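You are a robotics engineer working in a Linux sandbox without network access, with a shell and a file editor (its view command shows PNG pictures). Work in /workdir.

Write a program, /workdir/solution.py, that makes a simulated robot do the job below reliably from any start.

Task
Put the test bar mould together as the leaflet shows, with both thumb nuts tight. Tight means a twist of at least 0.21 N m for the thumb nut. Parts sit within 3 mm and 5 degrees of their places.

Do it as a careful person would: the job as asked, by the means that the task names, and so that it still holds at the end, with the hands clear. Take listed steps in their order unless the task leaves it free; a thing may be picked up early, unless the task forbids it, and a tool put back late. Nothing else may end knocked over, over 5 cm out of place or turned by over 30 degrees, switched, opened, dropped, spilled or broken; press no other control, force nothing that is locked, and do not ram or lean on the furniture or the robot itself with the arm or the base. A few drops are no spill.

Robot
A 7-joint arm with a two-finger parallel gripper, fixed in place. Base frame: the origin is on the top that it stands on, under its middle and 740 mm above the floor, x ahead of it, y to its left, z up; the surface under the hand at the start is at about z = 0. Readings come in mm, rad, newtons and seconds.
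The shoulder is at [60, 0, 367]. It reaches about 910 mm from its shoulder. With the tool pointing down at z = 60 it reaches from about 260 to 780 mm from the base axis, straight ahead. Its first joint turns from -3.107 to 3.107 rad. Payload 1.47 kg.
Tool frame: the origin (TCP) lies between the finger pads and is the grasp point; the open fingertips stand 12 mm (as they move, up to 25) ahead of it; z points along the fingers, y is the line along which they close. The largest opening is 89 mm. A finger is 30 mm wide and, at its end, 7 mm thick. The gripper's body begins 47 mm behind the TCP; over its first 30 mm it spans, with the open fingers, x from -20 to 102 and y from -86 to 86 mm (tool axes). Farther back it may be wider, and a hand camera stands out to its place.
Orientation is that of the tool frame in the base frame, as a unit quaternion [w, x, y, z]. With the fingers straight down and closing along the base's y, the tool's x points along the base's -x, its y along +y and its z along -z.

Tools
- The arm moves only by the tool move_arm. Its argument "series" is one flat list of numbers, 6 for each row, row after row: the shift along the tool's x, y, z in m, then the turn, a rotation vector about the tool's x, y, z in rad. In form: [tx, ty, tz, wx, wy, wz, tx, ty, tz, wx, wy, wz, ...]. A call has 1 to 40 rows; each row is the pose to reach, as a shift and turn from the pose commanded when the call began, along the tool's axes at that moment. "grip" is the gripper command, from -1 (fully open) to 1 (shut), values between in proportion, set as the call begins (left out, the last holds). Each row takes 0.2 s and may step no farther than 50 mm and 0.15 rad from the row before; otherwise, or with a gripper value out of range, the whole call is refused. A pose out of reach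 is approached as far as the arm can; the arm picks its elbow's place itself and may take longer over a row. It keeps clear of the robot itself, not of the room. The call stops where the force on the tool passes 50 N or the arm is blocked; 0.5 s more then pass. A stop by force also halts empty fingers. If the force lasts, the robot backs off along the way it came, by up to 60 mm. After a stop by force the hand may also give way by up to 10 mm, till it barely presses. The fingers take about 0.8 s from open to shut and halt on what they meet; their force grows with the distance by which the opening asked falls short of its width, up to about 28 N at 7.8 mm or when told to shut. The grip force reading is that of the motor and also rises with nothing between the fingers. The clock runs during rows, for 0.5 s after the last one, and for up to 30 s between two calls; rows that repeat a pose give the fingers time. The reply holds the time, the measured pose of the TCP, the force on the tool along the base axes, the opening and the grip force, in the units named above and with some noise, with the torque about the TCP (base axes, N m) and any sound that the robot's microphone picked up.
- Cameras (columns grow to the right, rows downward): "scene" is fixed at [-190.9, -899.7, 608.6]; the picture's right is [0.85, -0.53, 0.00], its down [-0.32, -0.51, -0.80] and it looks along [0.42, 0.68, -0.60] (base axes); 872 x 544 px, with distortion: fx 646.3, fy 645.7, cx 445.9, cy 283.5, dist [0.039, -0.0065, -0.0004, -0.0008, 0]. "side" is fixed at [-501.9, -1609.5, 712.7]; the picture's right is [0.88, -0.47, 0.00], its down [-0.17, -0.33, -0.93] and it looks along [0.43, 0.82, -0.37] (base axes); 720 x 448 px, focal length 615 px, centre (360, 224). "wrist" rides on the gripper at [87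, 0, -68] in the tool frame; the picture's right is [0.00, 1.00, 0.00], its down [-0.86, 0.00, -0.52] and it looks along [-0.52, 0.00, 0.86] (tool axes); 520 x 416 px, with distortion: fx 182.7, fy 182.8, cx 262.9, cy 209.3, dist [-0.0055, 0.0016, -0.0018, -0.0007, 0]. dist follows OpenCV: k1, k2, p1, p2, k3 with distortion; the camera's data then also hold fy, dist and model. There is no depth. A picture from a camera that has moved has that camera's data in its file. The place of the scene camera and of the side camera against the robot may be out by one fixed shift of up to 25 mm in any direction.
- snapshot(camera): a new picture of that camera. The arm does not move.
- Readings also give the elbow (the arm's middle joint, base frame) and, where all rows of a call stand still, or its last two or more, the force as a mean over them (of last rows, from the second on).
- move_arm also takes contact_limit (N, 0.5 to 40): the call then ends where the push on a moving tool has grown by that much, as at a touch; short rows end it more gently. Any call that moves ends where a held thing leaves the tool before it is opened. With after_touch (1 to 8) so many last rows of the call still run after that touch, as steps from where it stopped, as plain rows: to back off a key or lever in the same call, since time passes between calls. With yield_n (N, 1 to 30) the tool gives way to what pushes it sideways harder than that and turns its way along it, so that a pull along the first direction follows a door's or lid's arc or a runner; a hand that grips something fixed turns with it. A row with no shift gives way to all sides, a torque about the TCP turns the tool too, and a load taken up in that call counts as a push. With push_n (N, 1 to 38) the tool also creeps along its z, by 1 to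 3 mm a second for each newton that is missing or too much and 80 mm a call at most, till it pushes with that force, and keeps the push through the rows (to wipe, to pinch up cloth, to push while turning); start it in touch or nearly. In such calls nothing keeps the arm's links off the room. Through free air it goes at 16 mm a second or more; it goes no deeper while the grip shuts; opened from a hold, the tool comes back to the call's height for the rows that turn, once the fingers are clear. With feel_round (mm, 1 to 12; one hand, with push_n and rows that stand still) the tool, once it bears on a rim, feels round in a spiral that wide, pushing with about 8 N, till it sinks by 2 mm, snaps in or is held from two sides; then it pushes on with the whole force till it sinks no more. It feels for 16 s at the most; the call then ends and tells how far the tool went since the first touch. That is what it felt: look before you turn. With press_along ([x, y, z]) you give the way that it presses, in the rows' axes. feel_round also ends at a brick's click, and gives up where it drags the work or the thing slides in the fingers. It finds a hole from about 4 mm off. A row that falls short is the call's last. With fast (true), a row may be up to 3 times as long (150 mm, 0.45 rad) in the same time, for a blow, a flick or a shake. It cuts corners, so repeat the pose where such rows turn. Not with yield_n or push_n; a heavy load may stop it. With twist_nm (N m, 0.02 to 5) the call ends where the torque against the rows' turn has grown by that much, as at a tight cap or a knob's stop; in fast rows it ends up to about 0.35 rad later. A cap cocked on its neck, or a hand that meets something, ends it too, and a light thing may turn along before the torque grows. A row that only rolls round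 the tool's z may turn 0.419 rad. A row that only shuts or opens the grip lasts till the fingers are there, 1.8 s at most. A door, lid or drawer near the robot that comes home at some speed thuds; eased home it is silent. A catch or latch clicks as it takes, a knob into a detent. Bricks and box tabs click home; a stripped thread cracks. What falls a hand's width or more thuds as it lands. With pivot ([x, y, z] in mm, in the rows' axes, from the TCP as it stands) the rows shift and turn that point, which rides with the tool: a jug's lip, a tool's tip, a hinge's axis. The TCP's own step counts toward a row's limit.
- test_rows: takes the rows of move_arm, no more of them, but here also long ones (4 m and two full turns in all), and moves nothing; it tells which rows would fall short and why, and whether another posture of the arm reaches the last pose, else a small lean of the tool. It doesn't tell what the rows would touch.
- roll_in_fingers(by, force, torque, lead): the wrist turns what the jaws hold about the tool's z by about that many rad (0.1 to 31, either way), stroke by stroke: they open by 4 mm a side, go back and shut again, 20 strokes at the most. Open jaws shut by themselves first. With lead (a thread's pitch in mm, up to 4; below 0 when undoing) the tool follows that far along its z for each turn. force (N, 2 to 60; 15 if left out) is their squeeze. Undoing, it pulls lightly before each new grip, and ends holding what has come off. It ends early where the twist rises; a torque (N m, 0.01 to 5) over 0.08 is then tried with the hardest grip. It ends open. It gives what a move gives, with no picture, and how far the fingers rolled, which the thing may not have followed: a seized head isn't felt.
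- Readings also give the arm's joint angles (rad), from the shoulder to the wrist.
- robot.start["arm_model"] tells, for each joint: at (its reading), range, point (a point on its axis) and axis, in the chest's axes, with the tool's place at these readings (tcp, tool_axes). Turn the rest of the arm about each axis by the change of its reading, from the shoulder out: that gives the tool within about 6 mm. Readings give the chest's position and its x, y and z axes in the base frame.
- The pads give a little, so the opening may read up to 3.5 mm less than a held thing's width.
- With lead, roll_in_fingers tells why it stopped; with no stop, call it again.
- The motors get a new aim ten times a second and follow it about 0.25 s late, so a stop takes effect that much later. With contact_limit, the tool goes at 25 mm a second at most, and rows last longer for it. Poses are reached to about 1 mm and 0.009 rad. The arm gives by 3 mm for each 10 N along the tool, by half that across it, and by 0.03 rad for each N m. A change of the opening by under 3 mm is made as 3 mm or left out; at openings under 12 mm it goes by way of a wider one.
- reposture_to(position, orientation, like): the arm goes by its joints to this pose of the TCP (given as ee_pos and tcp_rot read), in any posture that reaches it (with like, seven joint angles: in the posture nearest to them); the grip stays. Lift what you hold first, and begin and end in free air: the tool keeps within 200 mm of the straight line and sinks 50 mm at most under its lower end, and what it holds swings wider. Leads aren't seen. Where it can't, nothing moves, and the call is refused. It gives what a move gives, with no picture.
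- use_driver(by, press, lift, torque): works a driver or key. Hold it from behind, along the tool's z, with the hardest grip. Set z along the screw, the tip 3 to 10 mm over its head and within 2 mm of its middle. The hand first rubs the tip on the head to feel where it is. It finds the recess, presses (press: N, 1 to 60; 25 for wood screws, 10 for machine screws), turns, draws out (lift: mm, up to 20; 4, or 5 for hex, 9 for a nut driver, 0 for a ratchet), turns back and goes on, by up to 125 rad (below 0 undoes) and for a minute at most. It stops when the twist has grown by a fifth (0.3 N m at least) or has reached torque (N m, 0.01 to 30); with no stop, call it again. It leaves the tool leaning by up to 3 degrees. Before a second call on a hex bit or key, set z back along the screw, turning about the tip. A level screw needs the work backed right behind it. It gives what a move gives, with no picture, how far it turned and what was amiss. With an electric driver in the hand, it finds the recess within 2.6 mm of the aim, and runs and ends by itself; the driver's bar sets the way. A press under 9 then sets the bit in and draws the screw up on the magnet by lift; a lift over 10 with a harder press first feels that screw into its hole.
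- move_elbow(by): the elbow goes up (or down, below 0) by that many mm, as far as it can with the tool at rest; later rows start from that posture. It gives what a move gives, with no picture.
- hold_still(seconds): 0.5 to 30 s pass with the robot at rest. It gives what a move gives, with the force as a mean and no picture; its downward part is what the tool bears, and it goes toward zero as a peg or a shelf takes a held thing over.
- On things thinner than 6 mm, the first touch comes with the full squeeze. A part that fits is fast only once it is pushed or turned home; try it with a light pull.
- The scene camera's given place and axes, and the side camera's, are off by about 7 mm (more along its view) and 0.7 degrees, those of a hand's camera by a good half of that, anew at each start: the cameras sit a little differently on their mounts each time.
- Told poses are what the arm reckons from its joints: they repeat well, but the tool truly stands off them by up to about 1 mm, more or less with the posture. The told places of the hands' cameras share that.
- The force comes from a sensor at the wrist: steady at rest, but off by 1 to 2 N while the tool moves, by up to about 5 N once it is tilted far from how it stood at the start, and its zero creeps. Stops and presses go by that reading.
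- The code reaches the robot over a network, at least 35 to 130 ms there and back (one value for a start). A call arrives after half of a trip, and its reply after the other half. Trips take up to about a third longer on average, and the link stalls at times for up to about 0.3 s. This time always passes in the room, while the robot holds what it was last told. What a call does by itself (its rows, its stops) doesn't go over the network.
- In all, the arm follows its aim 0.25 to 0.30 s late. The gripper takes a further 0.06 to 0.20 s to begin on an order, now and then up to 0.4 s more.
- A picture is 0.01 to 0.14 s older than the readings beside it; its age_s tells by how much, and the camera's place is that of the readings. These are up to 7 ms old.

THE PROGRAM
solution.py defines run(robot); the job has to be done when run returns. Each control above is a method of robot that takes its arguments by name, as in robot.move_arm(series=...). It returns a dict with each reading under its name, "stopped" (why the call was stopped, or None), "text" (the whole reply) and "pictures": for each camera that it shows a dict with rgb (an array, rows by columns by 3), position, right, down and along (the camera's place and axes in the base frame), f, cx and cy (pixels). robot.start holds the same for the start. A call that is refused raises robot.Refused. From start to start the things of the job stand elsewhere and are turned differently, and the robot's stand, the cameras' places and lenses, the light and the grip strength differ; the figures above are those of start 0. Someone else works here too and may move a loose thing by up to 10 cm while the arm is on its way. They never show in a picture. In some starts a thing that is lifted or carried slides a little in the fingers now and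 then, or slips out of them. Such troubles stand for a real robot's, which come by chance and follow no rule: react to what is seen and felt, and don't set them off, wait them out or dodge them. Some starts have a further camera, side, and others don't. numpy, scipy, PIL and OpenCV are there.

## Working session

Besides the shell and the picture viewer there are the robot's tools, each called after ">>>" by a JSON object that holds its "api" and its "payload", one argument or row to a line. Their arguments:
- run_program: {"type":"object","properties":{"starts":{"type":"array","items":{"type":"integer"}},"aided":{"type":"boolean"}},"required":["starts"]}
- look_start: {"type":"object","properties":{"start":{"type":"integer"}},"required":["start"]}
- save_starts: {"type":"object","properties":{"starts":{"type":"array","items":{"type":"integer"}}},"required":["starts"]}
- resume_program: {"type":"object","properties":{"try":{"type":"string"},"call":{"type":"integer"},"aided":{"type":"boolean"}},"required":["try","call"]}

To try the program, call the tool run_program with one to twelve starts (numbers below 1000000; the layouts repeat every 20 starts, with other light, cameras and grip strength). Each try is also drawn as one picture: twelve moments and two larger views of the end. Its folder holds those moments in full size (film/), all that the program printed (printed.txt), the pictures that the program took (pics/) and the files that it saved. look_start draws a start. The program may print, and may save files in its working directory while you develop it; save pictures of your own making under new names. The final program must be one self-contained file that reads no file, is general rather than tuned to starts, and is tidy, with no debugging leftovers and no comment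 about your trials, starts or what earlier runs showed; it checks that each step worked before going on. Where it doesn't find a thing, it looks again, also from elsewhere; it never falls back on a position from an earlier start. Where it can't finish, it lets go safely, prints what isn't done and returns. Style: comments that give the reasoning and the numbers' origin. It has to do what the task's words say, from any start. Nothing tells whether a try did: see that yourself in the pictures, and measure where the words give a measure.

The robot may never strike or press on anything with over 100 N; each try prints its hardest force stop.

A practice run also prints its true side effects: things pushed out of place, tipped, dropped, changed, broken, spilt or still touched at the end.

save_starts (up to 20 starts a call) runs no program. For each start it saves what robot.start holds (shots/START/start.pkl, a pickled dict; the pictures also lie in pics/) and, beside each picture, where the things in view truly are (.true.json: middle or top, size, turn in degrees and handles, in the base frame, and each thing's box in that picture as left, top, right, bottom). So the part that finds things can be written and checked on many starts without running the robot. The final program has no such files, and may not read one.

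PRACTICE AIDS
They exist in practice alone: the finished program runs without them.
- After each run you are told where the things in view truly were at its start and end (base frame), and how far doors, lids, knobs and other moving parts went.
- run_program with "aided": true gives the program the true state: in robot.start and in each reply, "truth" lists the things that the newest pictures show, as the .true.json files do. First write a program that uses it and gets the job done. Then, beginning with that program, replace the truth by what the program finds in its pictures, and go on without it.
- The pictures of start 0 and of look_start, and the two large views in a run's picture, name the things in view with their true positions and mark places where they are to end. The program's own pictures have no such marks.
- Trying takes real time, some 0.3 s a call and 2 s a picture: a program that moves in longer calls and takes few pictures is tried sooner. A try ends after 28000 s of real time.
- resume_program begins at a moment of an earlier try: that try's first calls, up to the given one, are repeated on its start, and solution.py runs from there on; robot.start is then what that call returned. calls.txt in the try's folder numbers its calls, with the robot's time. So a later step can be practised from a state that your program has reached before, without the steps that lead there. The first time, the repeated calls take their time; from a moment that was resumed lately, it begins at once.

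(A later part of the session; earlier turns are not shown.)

```bash
cd /workdir; cat src/d_see.py
```

```text
# -------------------------------------------------------------------- seeing

# Contrast is taken relative to the lightness, so that an edge counts the same in
# light and shade; this offset keeps the grain of dark areas down.
DARK = 20.0


class View:
    """A picture with its camera. `solids` are the boxes that block its sight."""

    def __init__(self, picture):
        self.rgb = np.asarray(picture["rgb"])
        left, _, right = np.linalg.svd(np.array([picture[k] for k in ("right", "down", "along")], float).T)
        self.told = np.eye(4)
        self.told[:3, :3], self.told[:3, 3] = left @ right, picture["position"]
        self.eye, self.tool, self.to_arm = self.told, None, None
        self.focal = np.array([picture["f"], picture.get("fy", picture["f"])], float)
        self.centre = np.array([picture["cx"], picture["cy"]], float)
        self.lens = np.array(picture.get("dist", [0] * 5), float)
        # Channels: lightness, redness, blueness. Colour has half the grain of
        # lightness, and under glare it alone tells steel from the table.
        red, green, blue = cv2.split(cv2.GaussianBlur(self.rgb.astype(np.float32), (0, 0), 0.6))
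        self.image = np.dstack([(red + green + blue) / 3, 2.2 * (red - green), 2.2 * (blue - green)])
        dx, dy = (cv2.Sobel(self.image, -1, *order, scale=1 / 8) / (self.image[..., :1] + DARK)
                  for order in ((1, 0), (0, 1)))
        self.tensor = np.dstack([(dx * dx).sum(2), (dx * dy).sum(2), (dy * dy).sum(2)])
        self.clear = np.ones(self.rgb.shape[:2], np.uint8)

    def mask_hand(self, tool, opening):
        self.tool = tool
        self.clear[:] = 1
        self.mask(tool @ np.delete(hand_boxes(opening), [4, 5], 0))

    def mask(self, solids):
        """Leave out the pixels that boxes near the camera cover."""
        height, width = self.clear.shape
        grid = np.stack(np.meshgrid(np.arange(1, width, 3), np.arange(1, height, 3)), -1)
        sights = np.c_[((grid - self.centre) / self.focal).reshape(-1, 2), np.ones(grid[..., 0].size)]
        covered = hidden(self.eye[:3, 3], carry(self.eye, sights * 250), solids)
        clear = cv2.resize((~covered).reshape(grid.shape[:2]).astype(np.uint8), (width, height),
                           interpolation=cv2.INTER_NEAREST)
        self.clear &= cv2.erode(clear, np.ones((3, 3), np.uint8))

    def pixels(self, points):
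        """Where points show; far outside the picture if they are behind the lens."""
        local = carry(inverse(self.eye), points)
        flat = np.clip(local[..., :2] / np.maximum(local[..., 2:], 1e-3), -2.5, 2.5)
        x, y = flat[..., 0], flat[..., 1]
        k1, k2, p1, p2, k3 = self.lens
        r = np.minimum(x * x + y * y, 4)
        gain = 1 + r * (k1 + r * (k2 + r * k3))
        bent = np.stack([x * gain + 2 * p1 * x * y + p2 * (r + 2 * x * x),
                         y * gain + 2 * p2 * x * y + p1 * (r + 2 * y * y)], -1)
        return np.where(local[..., 2:] > 5, bent * self.focal + self.centre, -1e4)

    def sample(self, image, pixels):
        pixels = pixels.astype(np.float32)
        return cv2.remap(image, pixels[..., 0], pixels[..., 1], cv2.INTER_LINEAR)

    def edge_maps(self, grid, others):
        """For a level grid of points: which of them the view sees, and how clearly
        (0 to 1) an edge runs through each in each of the 12 directions."""
        pixels = self.pixels(grid)
        seen = self.sample(self.clear, pixels) > 0
        xx, xy, yy = self.sample(self.tensor, pixels).transpose(2, 0, 1)
        per_y, per_x = np.gradient(pixels.astype(np.float32), axis=(0, 1))
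        # Towards the horizon, many points crowd into one pixel and tell nothing.
        seen &= np.abs(per_x[..., 0] * per_y[..., 1] - per_x[..., 1] * per_y[..., 0]) > 0.1
        seen[seen] = ~hidden(self.eye[:3, 3], grid[seen], others)
        maps = []
        for direction in np.arange(12) * PI / 12:
            u, v = (math.cos(direction) * per_x + math.sin(direction) * per_y).transpose(2, 0, 1)
            along = np.abs(u * u * xx + 2 * u * v * xy + v * v * yy) / (u * u + v * v + 1e-9)
            strength = np.maximum(0, np.sqrt(np.abs(xx + yy - along)) - 1.5 * np.sqrt(along) - 0.008)
            maps.append(cv2.dilate(strength / (strength + 0.03), np.ones((2, 2))))
        return seen, np.array(maps, np.float32) * seen

    def edges(self, part, reach, others):
        """Look for the part's visible edges within `reach` pixels. Gives their
        places on the part, the pixels and normals found, and a weight for each
        (0 where no edge shows)."""
        rows = part.shape.edges
        points = carry(part.at, rows[:, :3])
        at = self.pixels(points)
        along = self.pixels(carry(part.at, rows[:, :3] + 0.5 * rows[:, 3:6])) - at
        size = np.linalg.norm(along, axis=1, keepdims=True) + 1e-9
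        normal = np.c_[-along[:, 1], along[:, 0]] / size
        steps = np.arange(-reach - 0.75, reach + 0.8, 0.25)
        window = at[:, None] + normal[:, None] * steps[:, None]
        # A side face seen as a sliver blurs its two edges into one: skip those.
        sliver = ((self.pixels(carry(part.at, rows[:, :3] - rows[:, 6:] * [0, 0, 1])) - at) * normal).sum(1)
        seen = (self.sample(self.clear, window).all(1) & (size[:, 0] > 0.05) & ~((sliver > 0.4) & (sliver < 2.5))
                & ~hidden(self.eye[:3, 3], points, joined(part.solids, others)))
        if not seen.any():
            return rows[:0, :3], at[:0], normal[:0], np.zeros(0)
        at, normal, window, sliver = at[seen], normal[seen], window[seen], sliver[seen]
        slope, contrast = self.slopes(window, (along / size)[seen])
        # Where a side face shows, its lower edge follows the upper one: the pair
        # tells the two apart.
        lower = self.slopes(window + (normal * sliver[:, None])[:, None], (along / size)[seen])[1]
        merit = contrast / (contrast + 0.06) + 0.7 * (sliver[:, None] > 0.4) * lower / (lower + 0.06)
        steps = steps[2:-2]
        peak = (slope[:, 1:-1] >= slope[:, :-2]) & (slope[:, 1:-1] > slope[:, 2:])
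        merit = (merit * np.minimum(1, contrast / 0.05) * np.exp(-(steps / reach) ** 2 / 2))[:, 1:-1] * peak
        index, best = np.arange(len(at)), merit.argmax(1)
        before, top, after = (slope[index, best + k] for k in range(3))
        offset = steps[best + 1] + 0.25 * np.clip((before - after) / (2 * (before - 2 * top + after) - 1e-9), -1, 1)
        # Grain gives contrasts up to about 0.03; real edges mostly exceed 0.08.
        weight = np.clip((contrast[index, best + 1] - 0.03) / 0.05, 0, 1) * peak[index, best]
        return rows[seen, :3], at + normal * offset[:, None], normal, weight

    def slopes(self, window, along):
        """The change of colour over one pixel along rows of quarter-pixel steps,
        plain and relative to the lightness."""
        profile = sum(self.sample(self.image, window + k * along[:, None]) for k in (-1, 0, 1)) / 3
        slope = np.linalg.norm(profile[:, 4:] - profile[:, :-4], axis=2)
        return slope, slope / (profile[:, 2:-2, 0] + DARK)


def match(part, views, others):
    """The share of the part's visible edge samples that show within a pixel of
    where they should, and how many are visible."""
    hits = count = 0
    for view in views:
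        places, found, normal, weight = view.edges(part, 1.5, others)
        miss = np.abs(((view.pixels(carry(part.at, places)) - found) * normal).sum(1))
        hits, count = hits + (weight * (miss < 1)).sum(), count + len(weight)
    return hits / max(count, 1), count


def tint(part, views, others):
    """How much redder and bluer than the table round it a part's top is."""
    top = ring(0, 0, 0, 0.6, 8)[:, :3] @ part.shape.solids[0, :3, :3] + [0, 0, part.shape.height]
    table = ring(*part.at[:2, 3], 0, part.shape.length / 2 + 45, 24)[:, :3]
    medians = []
    for points in (carry(part.at, top), table):
        colours = []
        for view in views:
            pixels = view.pixels(points)[None]
            seen = (view.sample(view.clear, pixels)[0] > 0) & ~hidden(view.eye[:3, 3], points, others)
            colours.append(view.sample(view.rgb, pixels)[0, seen])
        logs = np.log(np.vstack(colours) + 4.0)
        medians.append(np.median(logs[:, ::2] - logs[:, 1:2], 0) if len(logs) else np.full(2, np.nan))
    return medians[0] - medians[1]


def fit(parts, views, spread, others, reaches=(4, 2.5, 1.5, 1.5), mount=None):
    """Move the parts till their edges lie on those in the views (robust
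    Gauss-Newton). `spread` is how far each may be off in its own six axes.
    With `mount`, the camera's seat on the hand is solved for as well and
    returned, and each view may be off as much as the arm's readings are."""
    spreads = [spread] * len(parts)
    if mount is not None:
        spreads += [(0.8, 0.8, 0.8, 0.006, 0.006, 0.006)] + [(0.4, 0.4, 0.4, 0.001, 0.001, 0.001)] * len(views)
    stiffness = np.maximum(np.concatenate(spreads), 1e-5) ** -2.0
    state = np.zeros((len(spreads), 6))
    origins = [part.at for part in parts]

    def apply():
        for part, origin, six in zip(parts, origins, state):
            part.at = origin @ twist(six)
        for view, six in zip(views, state[len(parts) + 1:]):
            view.eye = view.told @ mount @ twist(state[len(parts)] + six)

    apply()
    for reach in reaches:
        found = [(i, j, view.edges(part, reach, joined(others, solids_of(p for p in parts if p is not part))))
                 for i, part in enumerate(parts) for j, view in enumerate(views)]
        for _ in range(3):
            normal_matrix, gradient = np.diag(stiffness), stiffness * state.ravel()
            for i, j, (places, pixels, normal, weight) in found:
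                view, to_eye = views[j], inverse(views[j].eye) @ parts[i].at
                local = carry(to_eye, places)
                miss = ((view.pixels(carry(parts[i].at, places)) - pixels) * normal).sum(1)
                pull = np.c_[normal, -(normal * local[:, :2]).sum(1) / local[:, 2]] * view.focal[0] / local[:, 2:]
                slopes = np.zeros((len(miss), len(state), 6))
                slopes[:, i] = np.c_[pull @ to_eye[:3, :3], np.cross(places, pull @ to_eye[:3, :3])]
                if mount is not None:
                    slopes[:, len(parts)] = slopes[:, len(parts) + 1 + j] = -np.c_[pull, np.cross(local, pull)]
                slopes = slopes.reshape(len(miss), state.size)
                # Samples on one edge err together, so each counts as good to 0.6 px only.
                weight = weight / (1 + (miss / (0.3 * reach)) ** 2) / 0.6 ** 2
                normal_matrix = normal_matrix + slopes.T @ (slopes * weight[:, None])
                gradient = gradient + slopes.T @ (weight * miss)
            state -= np.linalg.solve(normal_matrix, gradient).reshape(-1, 6)
            apply()
    return None if mount is None else mount @ twist(state[len(parts)])


def refit(part, views, spread, others, starts, good):
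    """Fit a part from the first of some poses and, unless a `good` share of its
    edges then match, from the others too. Gives the share at the best pose."""
    tried = []
    for part.at in starts:
        fit([part], views, spread, others)
        share, count = match(part, views, others)
        # Few visible samples can match by chance, and the first pose is the likeliest.
        tried.append((share * count / (count + 8) + 0.05 * (not tried), share, part.at))
        if tried[0][1] > good:
            break
    _, share, part.at = max(tried, key=lambda entry: entry[0])
    return share


def seek(shape, views, centre, radius, others, cell=2.0, rest=0.0, most=8):
    """The likeliest poses of a shape that rests at a given height, within a
    square round `centre`: its sketch is slid and turned over the edge maps."""
    sketch = shape.sketch
    margin = math.ceil(np.hypot(*sketch[:, :2].T).max() / cell) + 1
    size = 2 * round(radius / cell) + 1
    ticks = (np.arange(size + 2 * margin) - size // 2 - margin) * cell
    heights, level = np.unique(sketch[:, 2].round(1), return_inverse=True)
    maps = []
    for z in heights:
        grid = np.stack(np.meshgrid(centre[0] + ticks, centre[1] + ticks, z + rest), -1)[:, :, 0]
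        seen = strength = 0
        for view in views:
            sees, shows = view.edge_maps(grid, others)
            seen, strength = seen + sees, strength + shows
        # What no view sees counts as a faint edge. The 13th map is for sloping edges.
        merged = ((strength + 0.05) / (seen + 0.2)).astype(np.float32)
        maps.append([*merged, merged.max(0)])
    best, best_yaw = np.zeros((2, size, size), np.float32)
    for yaw in np.linspace(0, shape.period, math.ceil(shape.period * margin / 1.6), endpoint=False):
        corners = np.round(carry(pose(yaw=yaw), sketch[:, :3])[:, :2] / cell).astype(int) + margin
        turns = np.round((np.arctan2(sketch[:, 4], sketch[:, 3]) + yaw) * 12 / PI).astype(int) % 12
        score = np.zeros_like(best)
        for (x, y), k, turn in zip(corners, level, np.where(sketch[:, 5], 12, turns)):
            score += maps[k][turn][y:y + size, x:x + size]
        best_yaw[score > best] = yaw
        best = np.maximum(best, score)
    rows, columns = np.nonzero(best == cv2.dilate(best, np.ones((7, 7))))
    order = np.argsort(-best[rows, columns])[:most]
    return [pose(centre[0] + ticks[x + margin], centre[1] + ticks[y + margin], rest, best_yaw[y, x])
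            for y, x in zip(rows[order], columns[order])]


def mount_by_fingers(views):
    """A first guess at how far the camera sits off its told place: the shift
    that lays the outline of the open, black fingers on that in the pictures."""
    half = FULL_OPENING / 2
    rims = [((-12, half, 11), (12, half, 11), (0, 0, 1)), ((-14, half, 8), (-14, half, -20), (-1, 0, 0)),
            ((15, half + 3, 11.5), (15, half + 7, 11.5), (0, 0, 1)), ((15, half + 8, 9), (15, half + 8, -4), (0, 1, 0))]
    rim = np.vstack([np.c_[np.linspace(a, b, 6), np.tile(out, (6, 1))] for a, b, out in rims])
    rim = np.vstack([rim, rim * [1, -1, 1, 1, -1, 1]])
    view = views[0]
    # The fingers are the only thing that is dark in every picture.
    lightness = np.log(np.max([v.image[..., 0] for v in views], 0) + DARK)
    shift = np.zeros(3)
    for step in (2.2, 0.3):
        shifts = shift + step * np.array(list(itertools.product(range(-9, 10), repeat=3)))
        outside, inside = (view.sample(lightness, view.pixels(
            carry(view.tool, rim[:, :3] + side * (0.6 + step / 2) * rim[:, 3:])
            - (shifts @ view.told[:3, :3].T)[:, None])) for side in (1, -1))
        shift = shifts[(outside - inside).sum(1).argmax()]
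    return pose(*shift)
```

```bash
cd /workdir; cat src/e_scene.py src/f_plan.py
```

```text
# ----------------------------------------------------------------- the scene

TABLE = boxes((-1500, 1500, -1500, 1500, -50, 0))
# The stand's foot under the slab.
FOOT = boxes((-110, 80, -80, 160, 0, 68))
# Well over the leaflet, which at 265 mm is the tallest thing on the table.
SURVEY_HEIGHT = 350.0
COUNTS = {shape: len(places) for shape, places in seats()}
# How far a part's pose may be off in its own axes before a fit, for fit().
ON_TABLE = (3, 3, 0, 0, 0, 0.03)
# From close by, the arm's errors also seem to lift and tilt things a little.
AS_SEEN = (3, 3, 1.5, 0.004, 0.004, 0.02)


class Scene:
    """What is known to be where, and the looking that tells it."""

    def __init__(self, robot, arm):
        self.robot, self.arm = robot, arm
        self.told_mount, self.mount = None, np.eye(4)
        self.plate = self.leaflet = self.holder = self.last_seen = None
        self.loose, self.placed, self.first_places = [], [], []
        self.mould_in_doubt = False

    def solids(self, *without):
        parts = [self.plate, self.leaflet, self.holder, *self.loose]
        return solids_of(part for part in parts if part and part not in without)

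    def obstacles(self):
        # Until the leaflet is found, it may stand anywhere.
        return joined(TABLE if self.leaflet else shifted(TABLE, z=275), self.solids())

    def snapshot(self):
        return View(self.robot.snapshot(camera="wrist")["pictures"]["wrist"])

    def mounted(self, view):
        view.eye = view.told @ self.mount
        view.mask_hand(view.told @ inverse(self.told_mount), self.arm.opening)
        return view

    def look(self, past_load=True):
        view = self.mounted(self.snapshot())
        if past_load and len(self.arm.load):
            view.mask(view.tool @ self.arm.load)
        # Pictures and readings place the tool up to 1 mm apart.
        view.to_arm = self.arm.tool @ inverse(view.tool)
        return view

    def look_at(self, target, away, earlier=()):
        """A picture of a point from about `away` mm, if possible with the camera
        on another side than in the earlier views."""
        options = []
        for yaw, pitch, far in itertools.product(np.arange(12) * PI / 6, (0.3, 0, -0.3, -0.6), (1, 1.4)):
            tool = pointing_down(0, 0, 0, yaw, pitch)
            # The fingers hide the picture's lower part, so aim above its middle.
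            tool[:3, 3] = target - carry(tool @ self.told_mount, [0, -0.3 * far * away, far * away])
            if clearance(tool @ self.arm.carried(), joined(self.obstacles(), stand_boxes(tool))) < 25:
                continue
            blind = hidden(carry(tool, self.told_mount[:3, 3]), target + ring(0, 0, 0, 0.3 * away)[:, :3],
                           joined(stand_boxes(tool), self.solids()), 70).mean()
            alike = sum(math.cos(yaw - heading(view.tool)) for view in earlier)
            options.append((self.arm.strain(tool) + 6 * blind + 0.7 * alike + 2 * pitch ** 2 + 5 * far, tool))
        for _, tool in sorted(options, key=lambda option: option[0])[:6]:
            try:
                self.arm.travel(self.obstacles(), tool)
                return self.look()
            except Setback:
                continue
        raise Setback("no place to look at %s from" % np.round(target))

    def look_round(self, x, y):
        """Three pictures from high above a place, a third of a turn apart. They
        also give a first calibration of the camera."""
        views, mounts, yaw = [], [], heading(self.arm.aim)
        for turn in (0, 2 * PI / 3, -2 * PI / 3):
            self.arm.travel(self.obstacles(), pointing_down(x, y, SURVEY_HEIGHT, yaw + turn))
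            views.append(self.snapshot())
            mounts.append(untwist(inverse(self.arm.tool) @ views[-1].told))
        self.told_mount = twist(np.mean(mounts, 0))
        self.mount = mount_by_fingers([self.mounted(view) for view in views])
        return [self.mounted(view) for view in views]

    def spot(self, shape, views, centre, radius, wanted=1, cell=2.0, rest=0.0):
        """Up to `wanted` new parts of a shape that the views show, best first."""
        others, found = joined(SLAB, self.solids(self.holder)), []
        for at in seek(shape, views, centre, radius, others, cell, rest, 12 + 4 * wanted):
            for turn in (0, PI) if shape is BAR else (0,):
                part = Part(shape, at @ pose(yaw=turn))
                if not self.plausible(part, views, others):
                    continue
                # Plate and leaflet come first, when the camera's tilt is not yet well known.
                fit([part], views, (2 * cell, 2 * cell, 0, 0, 0, 0.1), others, mount=None if self.leaflet else self.mount)
                share, count = match(part, views, others)
                # Few visible samples can match by chance.
                found.append((share * count / (count + len(shape.sketch) / 2), part))
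        if shape in (PLATE, LEAFLET): print(shape.name, [('%.2f' % m, show(p.at)) for m, p in sorted(found, key=lambda pair: -pair[0])[:2]])  #dev
        chosen = []
        for merit, part in sorted(found, key=lambda pair: -pair[0]):
            if merit > 0.5 and clearance(part.solids, solids_of(chosen)) > 0:
                chosen.append(part)
        if shape is DIVIDER:
            # Any straight edge in the room resembles one divider, but not a row of them.
            rows = [[b for b in chosen if (np.abs(carry(inverse(a.at), b.at[:3, 3])[:2]) < (15, 140)).all()]
                    for a in self.lying(DIVIDER) or chosen]
            chosen = max(rows, key=len, default=[])
        return chosen[:wanted]

    def plausible(self, part, views, others):
        """Not inside something else, and right in colour; a leaflet faces the plate."""
        if clearance(part.solids, joined(FOOT, others)) < -3:
            return False
        if part.shape is LEAFLET:
            return carry(inverse(part.at), self.plate.at[:3, 3])[1] < 0
        return all(low < value < high for value, (low, high) in zip(tint(part, views, others), part.shape.colour))

    def find_plate(self):
        """Look round from above the hand's start, then from in front of the arm."""
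        start = self.arm.aim[:2, 3]
        self.arm.move(pointing_down(*start, SURVEY_HEIGHT, heading(self.arm.aim)), opening=FULL_OPENING)
        for place in (start, (380, 0), (300, -250), (300, 250)):
            views = self.look_round(*place)
            for self.plate in self.spot(PLATE, views, place, 520, cell=3):
                self.calibrate(views)
                return views
        raise Setback("the base plate was not found")

    def find_leaflet(self, views):
        for target in ([0, 0, 0], [0, 200, 0], [0, -200, 0]):
            views += self.look_twice(carry(self.plate.at, target), 400)
            self.calibrate(views)
            for self.leaflet in self.spot(LEAFLET, views, self.plate.at[:2, 3], 360, cell=4):
                return
        raise Setback("the leaflet, which the hand has to keep clear of, was not found")

    def look_twice(self, target, away):
        """Two pictures of a point, as far as they can be had."""
        pair = []
        for _ in range(2):
            with contextlib.suppress(Setback):
                pair.append(self.look_at(target, away, pair))
        return pair

    def orient_plate(self, views):
        """The outline leaves a half turn open; the short pins, which stand out
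        from the smooth top, settle it."""
        pins = np.array([[(x, y, PLATE_TOP + z) for z in (3, 8, 13)] for x, y in SHORT_PINS])
        turns = [self.plate.at, self.plate.at @ pose(yaw=PI)]
        contrasts = [cv2.GaussianBlur(view.tensor[..., ::2].sum(2), (0, 0), 1) for view in views]
        evidence = [sum(np.log(0.01 + np.sqrt(view.sample(busy, view.pixels(carry(at, pins)))).mean(1)).sum()
                        for view, busy in zip(views, contrasts)) for at in turns]
        print('pins', np.round(evidence, 1))  #dev
        self.plate.at = turns[int(np.argmax(evidence))]

    def lying(self, shape):
        return [part for part in self.loose if part.shape is shape]

    def missing(self, shape):
        return COUNTS[shape] - len(self.lying(shape)) - sum(kind is shape for kind, _ in self.placed)

    def place(self, shape, seat):
        self.placed.append((shape, seat))
        self.plate.shape = assembled(self.placed)

    def collect(self, views, centre, radius, shapes=COUNTS):
        """Add the missing parts that the views show."""
        for shape in shapes:
            if views and self.missing(shape):
                self.loose += self.spot(shape, views, centre, radius, self.missing(shape),
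                                        rest=HOLDER_FLOOR if shape is DIVIDER else 0)
        if views and self.lying(DIVIDER) and self.missing(DIVIDER):
            self.loose += self.spot(DIVIDER, views, self.lying(DIVIDER)[0].at[:2, 3], 140, self.missing(DIVIDER),
                                    rest=HOLDER_FLOOR)
        dividers = [part.at for part in self.lying(DIVIDER)]
        if len(dividers) == COUNTS[DIVIDER]:
            self.holder = Part(HOLDER, pose(*np.mean(dividers, 0)[:2, 3], 0, heading(dividers[0])))

    def calibrate(self, views):
        """Solve for the camera's seat on the hand, with all that is found so far."""
        for _ in range(2):
            self.mount = fit([self.plate] + self.loose, views, ON_TABLE,
                             joined(SLAB, self.solids(self.plate, self.holder, *self.loose)), mount=self.mount)

    def survey(self):
        """Find the plate and the leaflet from high up, then the parts from lower down."""
        views = self.find_plate()
        self.find_leaflet(views)
        self.take_stock(views, [view for x, away in ((-320, 280), (0, 210), (320, 280))
                                for view in self.look_twice(carry(self.plate.at, [x, 0, 0]), away)])
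        self.last_seen = self.plate.at[:3, 3]
        self.first_places = [part.at[:2, 3] for part in [self.plate, *self.loose]]
        for part in self.loose:
            part.home = part.at

    def take_stock(self, far, near):
        """The large and the colourful parts come first: they improve the calibration
        that the others need."""
        self.calibrate(far + near)
        self.orient_plate(far[-2:] + near)
        for shapes in ((STRAP, BAR, BLOCK), COUNTS):
            self.collect(near, self.plate.at[:2, 3], 620, shapes)
            self.calibrate(far + near)
        print('mount', six(self.mount), 'plate', show(self.plate.at), [self.missing(shape) for shape in COUNTS])  #dev

    def confirm(self, view, target, spread=ON_TABLE):
        """Fit a loose part and its neighbours in a new view. Those that should show
        but don't are taken off the list, to be searched for."""
        near = [part for part in self.loose if distance(part.at, target.at) < 200]
        for part in near:
            others, before = joined(SLAB, self.solids(part, self.holder)), part.at
            fit([part], [view], spread, others)
            share, count = match(part, [view], others)
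            if part is target: print('confirm %.2f %d' % (share, count), six(inverse(before) @ part.at), len(near))  #dev
            if part is not target:
                part.at = before
            if share < 0.55 and part is target or share < 0.3 and count > len(part.shape.sketch) / 2:
                print('lost', part.shape.name, show(before), '%.2f %d' % (share, count))  #dev
                self.lose(part, before)
        if any(part not in self.loose for part in near):
            raise Setback("a part is no longer where it was")

    def lose(self, part, near):
        self.loose.remove(part)
        self.last_seen = near[:3, 3]

    def search(self):
        """Look for missing parts round the place where one was last seen, then all over."""
        places = [(self.last_seen, 220, 170)] + [(carry(self.plate.at, [x, 0, 0]), 300, 320) for x in (0, -350, 350)]
        for centre, away, radius in places:
            if any(self.missing(shape) for shape in COUNTS):
                self.collect(self.look_twice(centre * [1, 1, 0], away), centre[:2], radius)
                print('search', centre.round(), [self.missing(shape) for shape in COUNTS], show(self.loose[-1].at) if self.loose else '')  #dev

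    def mould_in(self, views):
        """The mould's pose as some views have it. It stands loose, so it may have slid."""
        mould, others = Part(self.plate.shape, self.plate.at), joined(SLAB, self.solids(self.plate))
        slides = [pose(x, y, 0, yaw) for x, y, yaw in itertools.product((0, -5, 5), (0, -5, 5), (0, -0.05, 0.05))]
        share = refit(mould, views, AS_SEEN, others, self.plate.at @ slides, 0.7)
        print('plate', six(inverse(self.plate.at) @ mould.at), '%.2f %d' % match(mould, views[-1:], others))  #dev
        if share < 0.55:
            self.mould_in_doubt = True
            raise Setback("the mould is not where it was")
        if distance(self.plate.at, mould.at) > 3 or angle_between(self.plate.at, mould.at) > 0.02:
            self.plate.at = pose(*mould.at[:2, 3], 0, heading(mould.at))
        return mould.at

    def find_mould_again(self):
        views, old = self.look_twice(self.plate.at[:3, 3], 280), self.plate.at
        mould, others = Part(self.plate.shape, old), joined(SLAB, self.solids(self.plate))
        found = seek(PLATE, views, old[:2, 3], 130, others) if views else []
        # The outline leaves a half turn open; the nearer heading is the likelier.
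        starts = [min(at, at @ pose(yaw=PI), key=lambda at: angle_between(at, old)) for at in found]
        if refit(mould, views, ON_TABLE, others, [old] + starts, 0.8) < 0.55:
            raise Setback("the mould was not found again")
        print('mould again', show(old), show(mould.at))  #dev
        self.plate.at, self.mould_in_doubt = mould.at, False

    def sits(self, part, seat, views):
        """Whether some views show a part at a pose in the plate's frame. It is also
        looked for higher up and aslant, where it may have stuck."""
        expected = self.mould_in(views) @ seat
        starts = [expected @ twist([0, 0, lift, 0, tilt, 0]) for lift in range(0, 33, 4)
                  for tilt in (0, 0.08, -0.08, 0.16, -0.16) if abs(tilt) * part.shape.length / 2 < lift + 2]
        share = refit(part, views, (1, 1, 1, 0.005, 0.01, 0.02), joined(SLAB, self.solids(part)), starts, 0.75)
        print('sits', part.shape.name, six(inverse(expected) @ part.at), '%.2f' % share)  #dev
        # The task allows 3 mm and 0.087 rad.
        return share > 0.5 and distance(part.at, expected) < 2.5 and angle_between(part.at, expected) < 0.06

# ------------------------------------------------------------------ planning

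# Fingertips and loads travel at this height, 20 mm over the studs.
CARRY = 85.0
PITCHES = (0, 0.15, -0.15, 0.3, -0.3, 0.5, -0.5, 0.7, -0.7, 0.9, -0.9)

# The part, its pose as the hold sees it, the tool's pose in its frame, and
# the pose in the plate's frame to bring it to.
Plan = collections.namedtuple("Plan", "part start hold goal")


def holds(shape):
    """The ways to hold a shape, as (cost, tool pose in its frame), best first:
    deep, in the middle and upright."""
    found = []
    pad = np.array([(x, 0, -z) for x in range(-15, 16, 3) for z in range(0, 25)], float)
    for (rank, depth), offset, pitch in itertools.product(enumerate(shape.depths), shape.offsets, PITCHES):
        # A pitched fingertip leads with a corner; what counts is where the pad bears.
        tips = pointing_down(0, 0, shape.height - depth + 15 * abs(math.sin(pitch)), 0, pitch)
        points = carry(tips, pad)
        bearing = points[points[:, 2] < shape.height, 0].mean()
        hold = shifted(tips, x=offset - bearing) @ pose(z=-tip_ahead(shape.width))
        cost = 0.6 * rank + (offset / (0.2 * shape.length)) ** 2 + 8 * pitch ** 2
        # A part that is not the same after a half turn can be held from either end.
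        found += [(cost, pose(yaw=turn) @ hold) for turn in ((0, PI) if shape.period > PI else (0,))]
    return sorted(found, key=lambda pair: pair[0])


def at_height(tool, carried, height):
    """The tool pose moved up or down till the lowest thing it carries is at a height."""
    return shifted(tool, z=height - lowest(tool @ carried))


class Planner:
    """Chooses how to take a part so that it can also be put where it belongs."""

    def __init__(self, arm, scene):
        self.arm, self.scene = arm, scene
        self.shunned = []  # tool poses at which a part did not go in

    def effort(self, tool, hand, others, *onward):
        """The cost of coming straight down to a tool pose and going on from there;
        infinite if the hand would touch something or the arm can't do it."""
        top = at_height(tool, hand, CARRY + 25)
        way = [blend(tool, top, share) for share in (0, 0.15, 0.4, 1)] + steps_through([tool, *onward], 40, 0.3)
        gap = min(min(clearance(t @ hand, others, 6), clearance(t @ hand, stand_boxes(t), 6) - 0.5) for t in way)
        if gap < 1:
            return math.inf
        failed = sum(distance(tool, other) < 20 and angle_between(tool, other) < 0.2 for other in self.shunned)
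        return ((6 - gap) / 3) ** 2 + self.arm.strain(top, tool, *onward) + 4 * failed

    def best_places(self, shape, places, frame, hold, others):
        """Of some places (cost, pose in a frame) and the turns that leave a shape the
        same, those that are easiest to reach with a hold."""
        hand = joined(hand_boxes(shape.opening), hand_boxes(shape.width))
        turns = [pose(yaw=k * shape.period) for k in range(round(2 * PI / shape.period))]
        options = [(cost + self.arm.strain(frame @ at @ turn @ hold), cost, at @ turn)
                   for cost, at in places for turn in turns]
        rated = []
        # The strain at the place itself is quick to reckon, and the effort is never less.
        for least, cost, at in sorted(options, key=lambda option: option[0]):
            if least < min([effort + 1 for effort, _ in rated], default=math.inf):
                rated.append((cost + self.effort(frame @ at @ hold, hand, others), at))
        return sorted((pair for pair in rated if pair[0] < math.inf), key=lambda pair: pair[0])[:2]

    def choose(self, parts, goals):
        """The cheapest plan that takes one of some like parts to one of the goals
        (cost, pose in the plate's frame), or None: a best-first search."""
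        shape, scene = parts[0].shape, self.scene
        order, refused = itertools.count(), set()

        def allowed(tool):
            if tool.tobytes() in refused or not self.arm.allows(tool):
                refused.add(tool.tobytes())
            return tool.tobytes() not in refused

        # A plan is filled in step by step: the hold, the goal, the part.
        queue = [(cost, next(order), Plan(None, None, hold, None)) for cost, hold in holds(shape)]
        while queue:
            cost, _, plan = heapq.heappop(queue)
            steps = []
            if plan.goal is None:
                steps = [(more, plan._replace(goal=goal)) for more, goal in
                         self.best_places(shape, goals, scene.plate.at, plan.hold, scene.solids(*parts))]
            elif plan.part is None:
                steps = [(more, plan._replace(part=part, start=start)) for part in parts for more, start in
                         self.best_places(shape, [(0, part.at)], np.eye(4), plan.hold, scene.solids(part))]
            elif allowed(scene.plate.at @ plan.goal @ plan.hold) and allowed(plan.start @ plan.hold):
                print('plan %.1f' % cost, show(plan.start), six(inverse(pointing_down(0, 0, 0, 0)) @ plan.hold), show(plan.goal), len(refused))  #dev
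                return plan
            for more, step in steps:
                heapq.heappush(queue, (cost + more, next(order), step))
        return None

    def spare_places(self, part):
        """Free places within easy reach to set a part down at, as goals. Those
        between the places where things were found are sure to be on the table."""
        scene, goals = self.scene, []
        others = joined(FOOT, scene.solids(part))
        for (a, b), yaw in itertools.product(itertools.combinations_with_replacement(scene.first_places, 2),
                                             np.arange(0, min(PI, part.shape.period), PI / 4)):
            at = pose(*(a + b) / 2, 0, yaw)
            reach, room = math.hypot(*(at[:2, 3] - SHOULDER[:2])), clearance(at @ part.shape.solids, others, 60)
            if room > 25:
                goals.append((abs(reach - 420) / 100 + (60 - room) / 20, inverse(scene.plate.at) @ at))
        return sorted(goals, key=lambda goal: goal[0])[:8]

    def drag(self, part):
        """For a flat part beyond the fingers' grasp: the pose, in its frame, of the
        shut fingers leaning out with a corner on its top, and the shift to draw it by."""
        hand, others, options = hand_boxes(0), self.scene.solids(part), []
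        out = part.at[:2, 3] - SHOULDER[:2]
        bearing, length = math.atan2(out[1], out[0]), max(50.0, np.linalg.norm(out) - 640)
        for offset, pitch, turn in itertools.product((0, 25, -25, 45, -45), (0, 0.4, 0.7, 0.9, 1.05), (0, 0.3, -0.3)):
            tool = (pointing_down(*carry(part.at, [offset, 0, part.shape.height]), bearing, pitch)
                    @ pose(15 * (pitch > 0), 0, -tip_ahead(0)))
            shift = -length * np.array([math.cos(bearing + turn), math.sin(bearing + turn)])
            room = min(clearance(shifted(part.solids, *shift * share), others) for share in (0.3, 0.6, 1))
            cost = self.effort(tool, hand, others, shifted(tool, *shift))
            options.append((cost + (offset / 40) ** 2 + abs(turn) + (30 - room) / 5, tool, shift))
        for cost, tool, shift in sorted(options, key=lambda option: option[0]):
            if cost < math.inf and self.arm.allows(tool):
                return inverse(part.at) @ tool, shift
        raise Setback("the %s is out of reach" % part.shape.name)

    def stroke(self, seat):
        """The tool poses between which to roll a nut: upright, with the fingertips 3 mm
        over its seat, and as far apart as the arm has room for."""
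        hand, others, options = hand_boxes(NUT.opening), self.scene.solids(), []
        for yaw, length in itertools.product(np.arange(12) * PI / 6, (2.8, 2.0, 1.2)):
            start = self.scene.plate.at @ seat @ pointing_down(0, 0, 3 + tip_ahead(NUT.width), yaw)
            end = start @ pose(yaw=length)
            options.append((self.effort(start, hand, others, end) - length, start, end))
        cost, start, end = min(options, key=lambda option: option[0])
        print('stroke %.1f' % cost, show(start), show(end))  #dev
        if cost == math.inf:
            raise Setback("the hand has no room to turn the nut")
        return start, end
```

```bash
cd /workdir; cat src/g_job.py
```

```text
# ------------------------------------------------------------------- the job

# How far a held part may seem off in its own axes: the camera's place is good to
# about 1 mm, and the part can slide and swing between the pads.
IN_HAND = (1, 1.5, 1, 0.002, 0.015, 0.003)
# Larger slides and swings between the pads, in the tool frame, to search from.
SLIDES = [twist([x, 0, z, 0, swing, 0]) for z, x, swing in
          itertools.product((0, 3, 6, 9), (0, -4, 4, -8, 8), (0, -0.1, 0.1))]
# The height at which each kind first meets the mould on its way down.
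ENTRY = {BAR: STUD_TOP, STRAP: STUD_TOP, NUT: STUD_TOP - 1.5, DIVIDER: PLATE_TOP + BAR_HEIGHT,
         BLOCK: PLATE_TOP + BAR_HEIGHT}
# Chamfers catch an error of about a millimetre. If a part does not go in, it is
# tried again, then turned a little, then that much to each side.
NUDGES = ([pose(), pose(), pose(yaw=0.015), pose(yaw=-0.015)]
          + [pose(1.3 * math.cos(a), 1.3 * math.sin(a)) for a in (0, PI, PI / 2, -PI / 2)])
# Forces in N: a first touch, and a push that beats the friction on a pin.
TOUCH, PUSH = 5.0, 13.0
# Twists in N m. The task asks for 0.21; a third more covers the sensor's error.
TIGHT, TWIST_STOP = 0.28, 0.32
RUN_DOWN = 2 * PI * THREAD_LENGTH / THREAD_PITCH


class Job:
    def __init__(self, robot):
        self.arm = Arm(robot)
        self.robot = robot  #dev
        self.scene = Scene(robot, self.arm)
        self.planner = Planner(self.arm, self.scene)
        # The held part and its plan, and the tool's pose in its frame: as it was
        # grasped, and as last seen.
        self.held = self.plan = self.grasp = self.hold = None
        self.attempts, self.rolled = 0, 0.0

    def note_hold(self, part, hold=None):
        self.held, self.hold = part, hold
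        self.arm.load = inverse(hold) @ part.shape.solids if part else boxes()

    def over(self, tool, height=CARRY):
        return at_height(tool, self.arm.carried(), height)

    def travel(self, *line):
        """Go to the carrying height over the first of some tool poses, ready to go through them."""
        self.arm.travel(self.scene.obstacles(), self.over(line[0]), *line)

    def rise(self):
        """Straight up to the carrying height, by way of a side step if the slab is above."""
        start = self.arm.aim
        low, top = shifted(start, z=27), self.over(start, max(CARRY, lowest(start @ self.arm.carried())))
        for reach, way in itertools.product((0, 25, 50, 90), np.arange(8) * PI / 4):
            x, y = reach * math.cos(way), reach * math.sin(way)
            corners = [low, shifted(low, x, y), shifted(top, x, y)]
            if all(clearance(tool @ self.arm.load, SLAB) > 4 for tool in steps_through(corners, 15, 1)):
                self.arm.move(*(corners if reach else [top]), step=15)
                return

    def lower(self, target, force):
        """Down to a little under a tool pose, till the push has grown by a force;
        gives how far short of the pose that was."""
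        self.arm.move(shifted(target, z=-1.5), step=2, contact_limit=force)
        return self.arm.tool[2, 3] - target[2, 3]

    # ---- taking and putting down

    def come_over(self, part, hold):
        """Go over a loose part, look at it, and give the tool pose of a hold on it."""
        planned = part.at @ hold
        self.travel(planned)
        view = self.scene.look()
        self.scene.confirm(view, part)
        if distance(planned, part.at @ hold) > 5:
            raise Setback("the %s lies differently than planned for" % part.shape.name)
        target = view.to_arm @ part.at @ hold
        self.arm.move(self.over(target), self.over(target, max(50, part.at[2, 3] + part.shape.height + 10)), step=15)
        return target

    def take(self, plan):
        """Pick a part up. It is looked at from above and again between the open
        fingers, since someone may move it while the hand is on its way."""
        arm, scene, (part, start, hold, _) = self.arm, self.scene, plan
        shape, part.at = part.shape, start
        if not arm.move(self.come_over(part, hold), step=5, contact_limit=6):
            print(arm.stopped)  #dev
            raise Setback("the fingers did not get round the %s" % shape.name)
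        view, start = scene.look(), part.at
        scene.confirm(view, part, AS_SEEN)
        held_at = inverse(part.at) @ view.tool
        part.at = shifted(start, *(part.at - start)[:2, 3])
        if np.abs(held_at[:2, 3] - hold[:2, 3]).max() > 3.5:
            raise Setback("the %s has shifted" % shape.name)
        arm.grip(0)
        print('grip %.1f' % arm.opening, arm.force, six(inverse(hold) @ held_at))  #dev
        if abs(arm.opening - shape.width) > 3.5:
            arm.grip(shape.opening)
            raise Setback("the fingers missed the %s" % shape.name)
        # Closing centres the part and squares it to the pads.
        self.plan, self.attempts = plan, 0
        self.grasp = shifted(hold, *(held_at - hold)[:3, 3] * [1, 0, 1])
        self.note_hold(part, self.grasp)
        scene.loose.remove(part)
        self.rise()

    def check_grip(self):
        part = self.held
        if abs(self.arm.opening - part.shape.width) > 3.5:
            self.scene.last_seen = (self.arm.tool @ inverse(self.hold))[:3, 3]
            print('! dropped', part.shape.name, self.scene.last_seen.round(), self.arm.opening)  #dev
            self.note_hold(None)
            raise Setback("the %s has left the fingers" % part.shape.name)

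    def look_in_hand(self):
        """A picture that tells the held part's place between the fingers."""
        self.check_grip()
        part, view = self.held, self.scene.look(past_load=False)
        share = refit(part, [view], IN_HAND, boxes(), view.tool @ SLIDES @ inverse(self.grasp), 0.88)
        print('hand', six(self.grasp @ inverse(view.tool) @ part.at), '%.2f %d' % match(part, [view], boxes()), end=' ')  #dev
        if share < 0.5:
            raise Setback("the %s can't be made out between the fingers" % part.shape.name)
        self.note_hold(part, inverse(part.at) @ view.tool)
        if distance(self.grasp, self.hold) > 2.5:
            self.grasp = self.hold
        view.mask(part.solids)
        return view

    def release(self, at):
        """Let go of the held part, which is now at a pose, and give it."""
        part = self.held
        self.arm.grip(part.shape.opening)
        self.note_hold(None)
        part.at = at
        self.scene.loose.append(part)
        self.rise()
        return part

    def set_down(self, places):
        """Put the held part at the easiest of some places in the plate's frame."""
        scene, part = self.scene, self.held
        for _, place in self.planner.best_places(part.shape, places, scene.plate.at, self.hold, scene.solids()):
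            at = scene.plate.at @ place
            self.travel(at @ self.hold)
            with contextlib.suppress(Setback):
                self.look_in_hand()
            self.check_grip()
            self.arm.move(shifted(at @ self.hold, z=25), step=15)
            if self.lower(shifted(at @ self.hold, z=-2), TOUCH) < 6:
                self.release(at)
                return
            self.rise()
        raise Setback("no place was found to put the %s down" % part.shape.name)

    def put_back(self):
        """A divider goes back into its holder, since it stands nowhere else."""
        part = self.held
        spare = [] if part.shape is DIVIDER else self.planner.spare_places(part)
        self.set_down([(0, inverse(self.scene.plate.at) @ part.home)] + spare)

    def drag(self, part):
        """Draw a flat part nearer, with a fingertip on its top."""
        arm = self.arm
        arm.grip(0)
        hold, shift = self.planner.drag(part)
        print('drag', show(part.at), six(hold), shift.round())  #dev
        if self.lower(shifted(self.come_over(part, hold), z=-3), TOUCH) < 7:
            # The arm gives about 2 mm under the 9 N or so that hold the part.
            pressing = shifted(arm.aim, z=-2.5)
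            arm.move(pressing, shifted(pressing, *shift), step=8)
            print('drawn', show(arm.tool), arm.force, arm.stopped)  #dev
        self.rise()
        arm.grip(FULL_OPENING)
        self.scene.lose(part, shifted(part.at, *shift))

    def fetch(self, shape, goals):
        """Take a part so that it can go to one of the goals. One that lies badly for
        this is first moved to a better place."""
        scene = self.scene
        for _ in range(4):
            scene.search()
            # One that is stuck in the mould is in the way of any other.
            parts = [part for part in scene.lying(shape) if part.at[2, 3] > PLATE_TOP - 3] or scene.lying(shape)
            if not parts:
                raise Setback("no %s was found" % shape.name)
            self.arm.grip(shape.opening)
            plan = self.planner.choose(parts, goals)
            if plan:
                self.take(plan)
                return
            plan = shape is not DIVIDER and self.planner.choose(parts, self.planner.spare_places(parts[0]))
            if plan:
                self.take(plan)
                self.set_down([(0, plan.goal)])
            elif shape in (BAR, STRAP):
                self.drag(min(parts, key=lambda part: np.linalg.norm(part.at[:3, 3] - SHOULDER)))
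            else:
                break
        raise Setback("no way was found to take the %s" % shape.name)

    # ---- putting in

    def measure(self, views):
        """Add a picture to those of this visit to the mould, and give the mould's
        pose as the arm would reach it."""
        views.append(self.look_in_hand())
        return views[-1].to_arm @ self.scene.mould_in([views[0], views[-1]][:len(views)])

    def insert(self, goal):
        """Lower the held part to a pose in the plate's frame, at or over its seat. The
        first look is from over the plate's middle, where edges show on both sides,
        and a little farther from the robot, where the arm has more room."""
        arm, shape, views = self.arm, self.held.shape, []
        aside = self.scene.plate.at @ shifted(goal, x=-goal[0, 3]) @ self.hold
        outward = aside[:2, 3] - SHOULDER[:2]
        arm.travel(self.scene.obstacles(), self.over(shifted(aside, *(25 * outward / np.linalg.norm(outward)))))
        plate, depth = self.measure(views), ENTRY[shape] - goal[2, 3]
        self.travel(plate @ goal @ self.hold)
        for nudge in NUDGES:
            arm.move(plate @ pose(z=depth + 5) @ goal @ self.hold, step=10)
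            plate = self.measure(views)
            lower = self.hook_in if shape is DIVIDER else self.slip_on
            short = lower(plate @ goal @ nudge, depth)
            print('in short %.1f' % short, arm.force, six(inverse(plate @ goal) @ arm.tool @ inverse(self.hold)), bool(arm.stopped))  #dev
            self.check_grip()
            # After a stop, the hand eases off by up to 2.5 mm.
            if short < min(4, depth / 2.4):
                return
            arm.move(shifted(arm.aim, z=depth + 5 - short), step=10)
        raise Setback("the %s did not go in" % shape.name)

    def slip_on(self, at, depth):
        """Lower a part with holes onto its pins; gives how far short of `at` it ends."""
        arm, target = self.arm, at @ self.hold
        arm.move(shifted(target, z=depth + 4))
        short = self.lower(target, TOUCH)
        print('down %.1f' % short, end=' ')  #dev
        # Feeling round is for a part on the rim: one on a pin would drag the plate.
        if short > depth - 2.5:
            arm.feel(3, PUSH - 3)
            target[:2, 3], short = arm.tool[:2, 3], arm.tool[2, 3] - target[2, 3]
            print('feel %.1f' % short, arm.stopped and arm.stopped[16:50], end=' ')  #dev
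        return self.lower(target, PUSH) if 3.5 < short < depth - 2.5 else short

    def hook_in(self, at, depth):
        """Lower a divider into its slots. It has little play lengthwise and would swing
        in the fingers if one end caught. So one end goes in first, well clear of its
        slot's back, and slides up to that; then the other end comes down."""
        arm, hand, others = self.arm, hand_boxes(DIVIDER.width), self.scene.solids()

        def tilted(end, along, up, share=1.0):
            # Tilted by 0.11 rad, the ends are 14 mm apart in height; the low one goes 7 mm in.
            corner = pose(end * DIVIDER.length / 2, 0, 7)
            tilt = corner @ twist([0, 0, 0, 0, 0.11 * end * share, 0]) @ inverse(corner)
            return at @ pose(end * along, 0, depth - 7 + up) @ tilt @ self.hold

        ends = sorted((1, -1), key=lambda end: self.planner.effort(tilted(end, 0, 0), hand, others))
        end = next((end for end in ends if arm.can_move(tilted(end, -3, 11), tilted(end, -3, 0),
                                                        tilted(end, 2, 0), at @ self.hold)), None)
        if end is None:
            arm.shunned.append(arm.joints)
            raise Setback("the arm has no room to tilt the divider")
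        arm.move(tilted(end, -3, 11), step=10)
        if not arm.move(tilted(end, -3, 0), step=1.5, contact_limit=3.5):
            caught = (arm.tool - tilted(end, -3, 0))[2, 3]
            if caught > 3:
                print('low end caught', end=' ')  #dev
                return depth - 7 + caught
        arm.move(tilted(end, 3, 0), step=0.5, contact_limit=3)
        # It stays 0.3 mm into the touch, so that the arm's slack can't take it away.
        along = end * at[:3, 0] @ (arm.tool - tilted(end, 0, 0))[:3, 3] + 0.3
        print('end', end, 'along %.1f' % along, bool(arm.stopped), end=' ')  #dev
        arm.move(*[tilted(end, along, 0, share) for share in np.linspace(5 / 6, 0, 6)], contact_limit=4)
        print('level', bool(arm.stopped), end=' ')  #dev
        return self.lower(at @ pose(end * along) @ self.hold, TOUCH + 2)

    def fill(self, shape, seat):
        """Bring a part to its seat. A nut is let go where its thread begins, and a
        divider may be let go part way in if the slab leaves the hand no room."""
        scene = self.scene
        lifts = {NUT: [THREAD_LENGTH], DIVIDER: [0, 4, 8, 12, 15]}.get(shape, [0])
        goals = [(z / 3, pose(z=z) @ seat) for z in lifts]
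        if self.held and self.attempts >= 2:
            # Twice is enough with one hold; another may do better.
            self.planner.shunned.append(scene.plate.at @ self.plan.goal @ self.plan.hold)
            self.attempts = 0
            self.put_back()
        if not self.held:
            self.fetch(shape, goals)
        self.attempts += 1
        self.insert(self.plan.goal)
        rest = goals[0][1]
        part = self.release(scene.plate.at @ rest)
        if not (scene.sits(part, rest, [scene.look()]) or scene.sits(part, rest, scene.look_twice(part.at[:3, 3], 170))):
            raise Setback("the %s does not sit in its place" % shape.name)
        scene.loose.remove(part)
        scene.place(shape, seat)

    def tighten(self, seat):
        """Screw a nut down, stroke by stroke, till the wrist measures the twist.
        The strokes are plain rows, which keep the tool on the stud's axis."""
        arm, scene = self.arm, self.scene
        arm.grip(NUT.opening)
        line = self.planner.stroke(seat)
        self.travel(*line)
        view = scene.look()
        stud = view.to_arm @ scene.mould_in([view]) @ seat
        start, end = (shifted(tool, *(stud - scene.plate.at @ seat)[:3, 3]) for tool in line)
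        arm.move(self.over(start))
        if not arm.move(start, step=4, contact_limit=TOUCH):
            raise Setback("the fingers did not get round the nut")
        twisted = 0.0
        while twisted < TIGHT:
            if self.rolled > 2.2 * RUN_DOWN:
                raise Setback("the nut turns on and on")
            arm.move(start, turn=0.41)
            zero = arm.torque[2]
            arm.grip(0)
            print('grip %.1f' % arm.opening, arm.force, '%.2f' % (arm.torque[2] - zero), end=' ')  #dev
            if abs(arm.opening - NUT.width) > 3.5:
                raise Setback("the fingers missed the nut")
            # A stop takes 0.3 s, so the pace is slow wherever the nut may be nearly down.
            quick = self.rolled < RUN_DOWN - 6 and twisted < 0.1
            arm.move(end, turn=0.41 if quick else 0.08, twist_nm=TWIST_STOP / 2 if quick else TWIST_STOP)
            self.rolled += max(0.5, angle_between(start, arm.tool))
            print('roll %.1f' % self.rolled, show(arm.tool), arm.force, '%.2f' % (arm.torque[2] - zero), arm.stopped, end=' ')  #dev
            if arm.stopped:
                # A stop lets the arm's spring relax; this winds it up again.
                arm.move(arm.aim @ pose(yaw=0.03))
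            twisted = arm.torque[2] - zero
            print('%.2f' % twisted)  #dev
            arm.grip(NUT.opening)
        self.rise()

    # ---- the whole

    def recover(self):
        """Get the hand back into free air, and the mould's place right."""
        if self.held:
            self.arm.grip(0)
            with contextlib.suppress(Setback):
                self.check_grip()
        elif self.arm.opening < NUT.opening and self.rolled:
            self.arm.grip(NUT.opening)
        self.rise()
        if self.scene.mould_in_doubt:
            self.scene.find_mould_again()

    def persist(self, step, *arguments):
        """Do a step, and again after each setback."""
        self.arm.shunned, self.planner.shunned, self.rolled = [], [], 0.0
        for attempt in range(10):
            try:
                if attempt:
                    self.recover()
                return step(*arguments)
            except Setback as trouble:
                print("Trying again:", trouble)
                dump(self, 'setback')  #dev
        raise Setback("gave up after ten attempts")

    def assemble(self):
        scene = self.scene
        scene.survey()
        for shape, places in seats():
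            # Seats near the robot are the hardest, so they get the choice of parts.
            for seat in sorted(places, key=lambda at: (scene.plate.at @ at)[0, 3]):
                if any(k is shape and distance(at, seat) < 5 for k, at in scene.placed):  #dev
                    if shape is NUT and scene.placed[-1][1][0, 3] == seat[0, 3] and 'tighten' in TAG: self.persist(self.tighten, seat)  #dev
                    continue  #dev
                dump(self, shape.name)  #dev
                self.persist(self.fill, shape, seat)
                if shape is NUT:
                    dump(self, 'tighten')  #dev
                    self.persist(self.tighten, seat)
        print("Done.")


def run(robot):
    job = Job(robot)
    try:
        job.assemble()
    except Setback as trouble:
        print("Not done:", trouble)
    except SystemExit:  #dev
        pass  #dev
```

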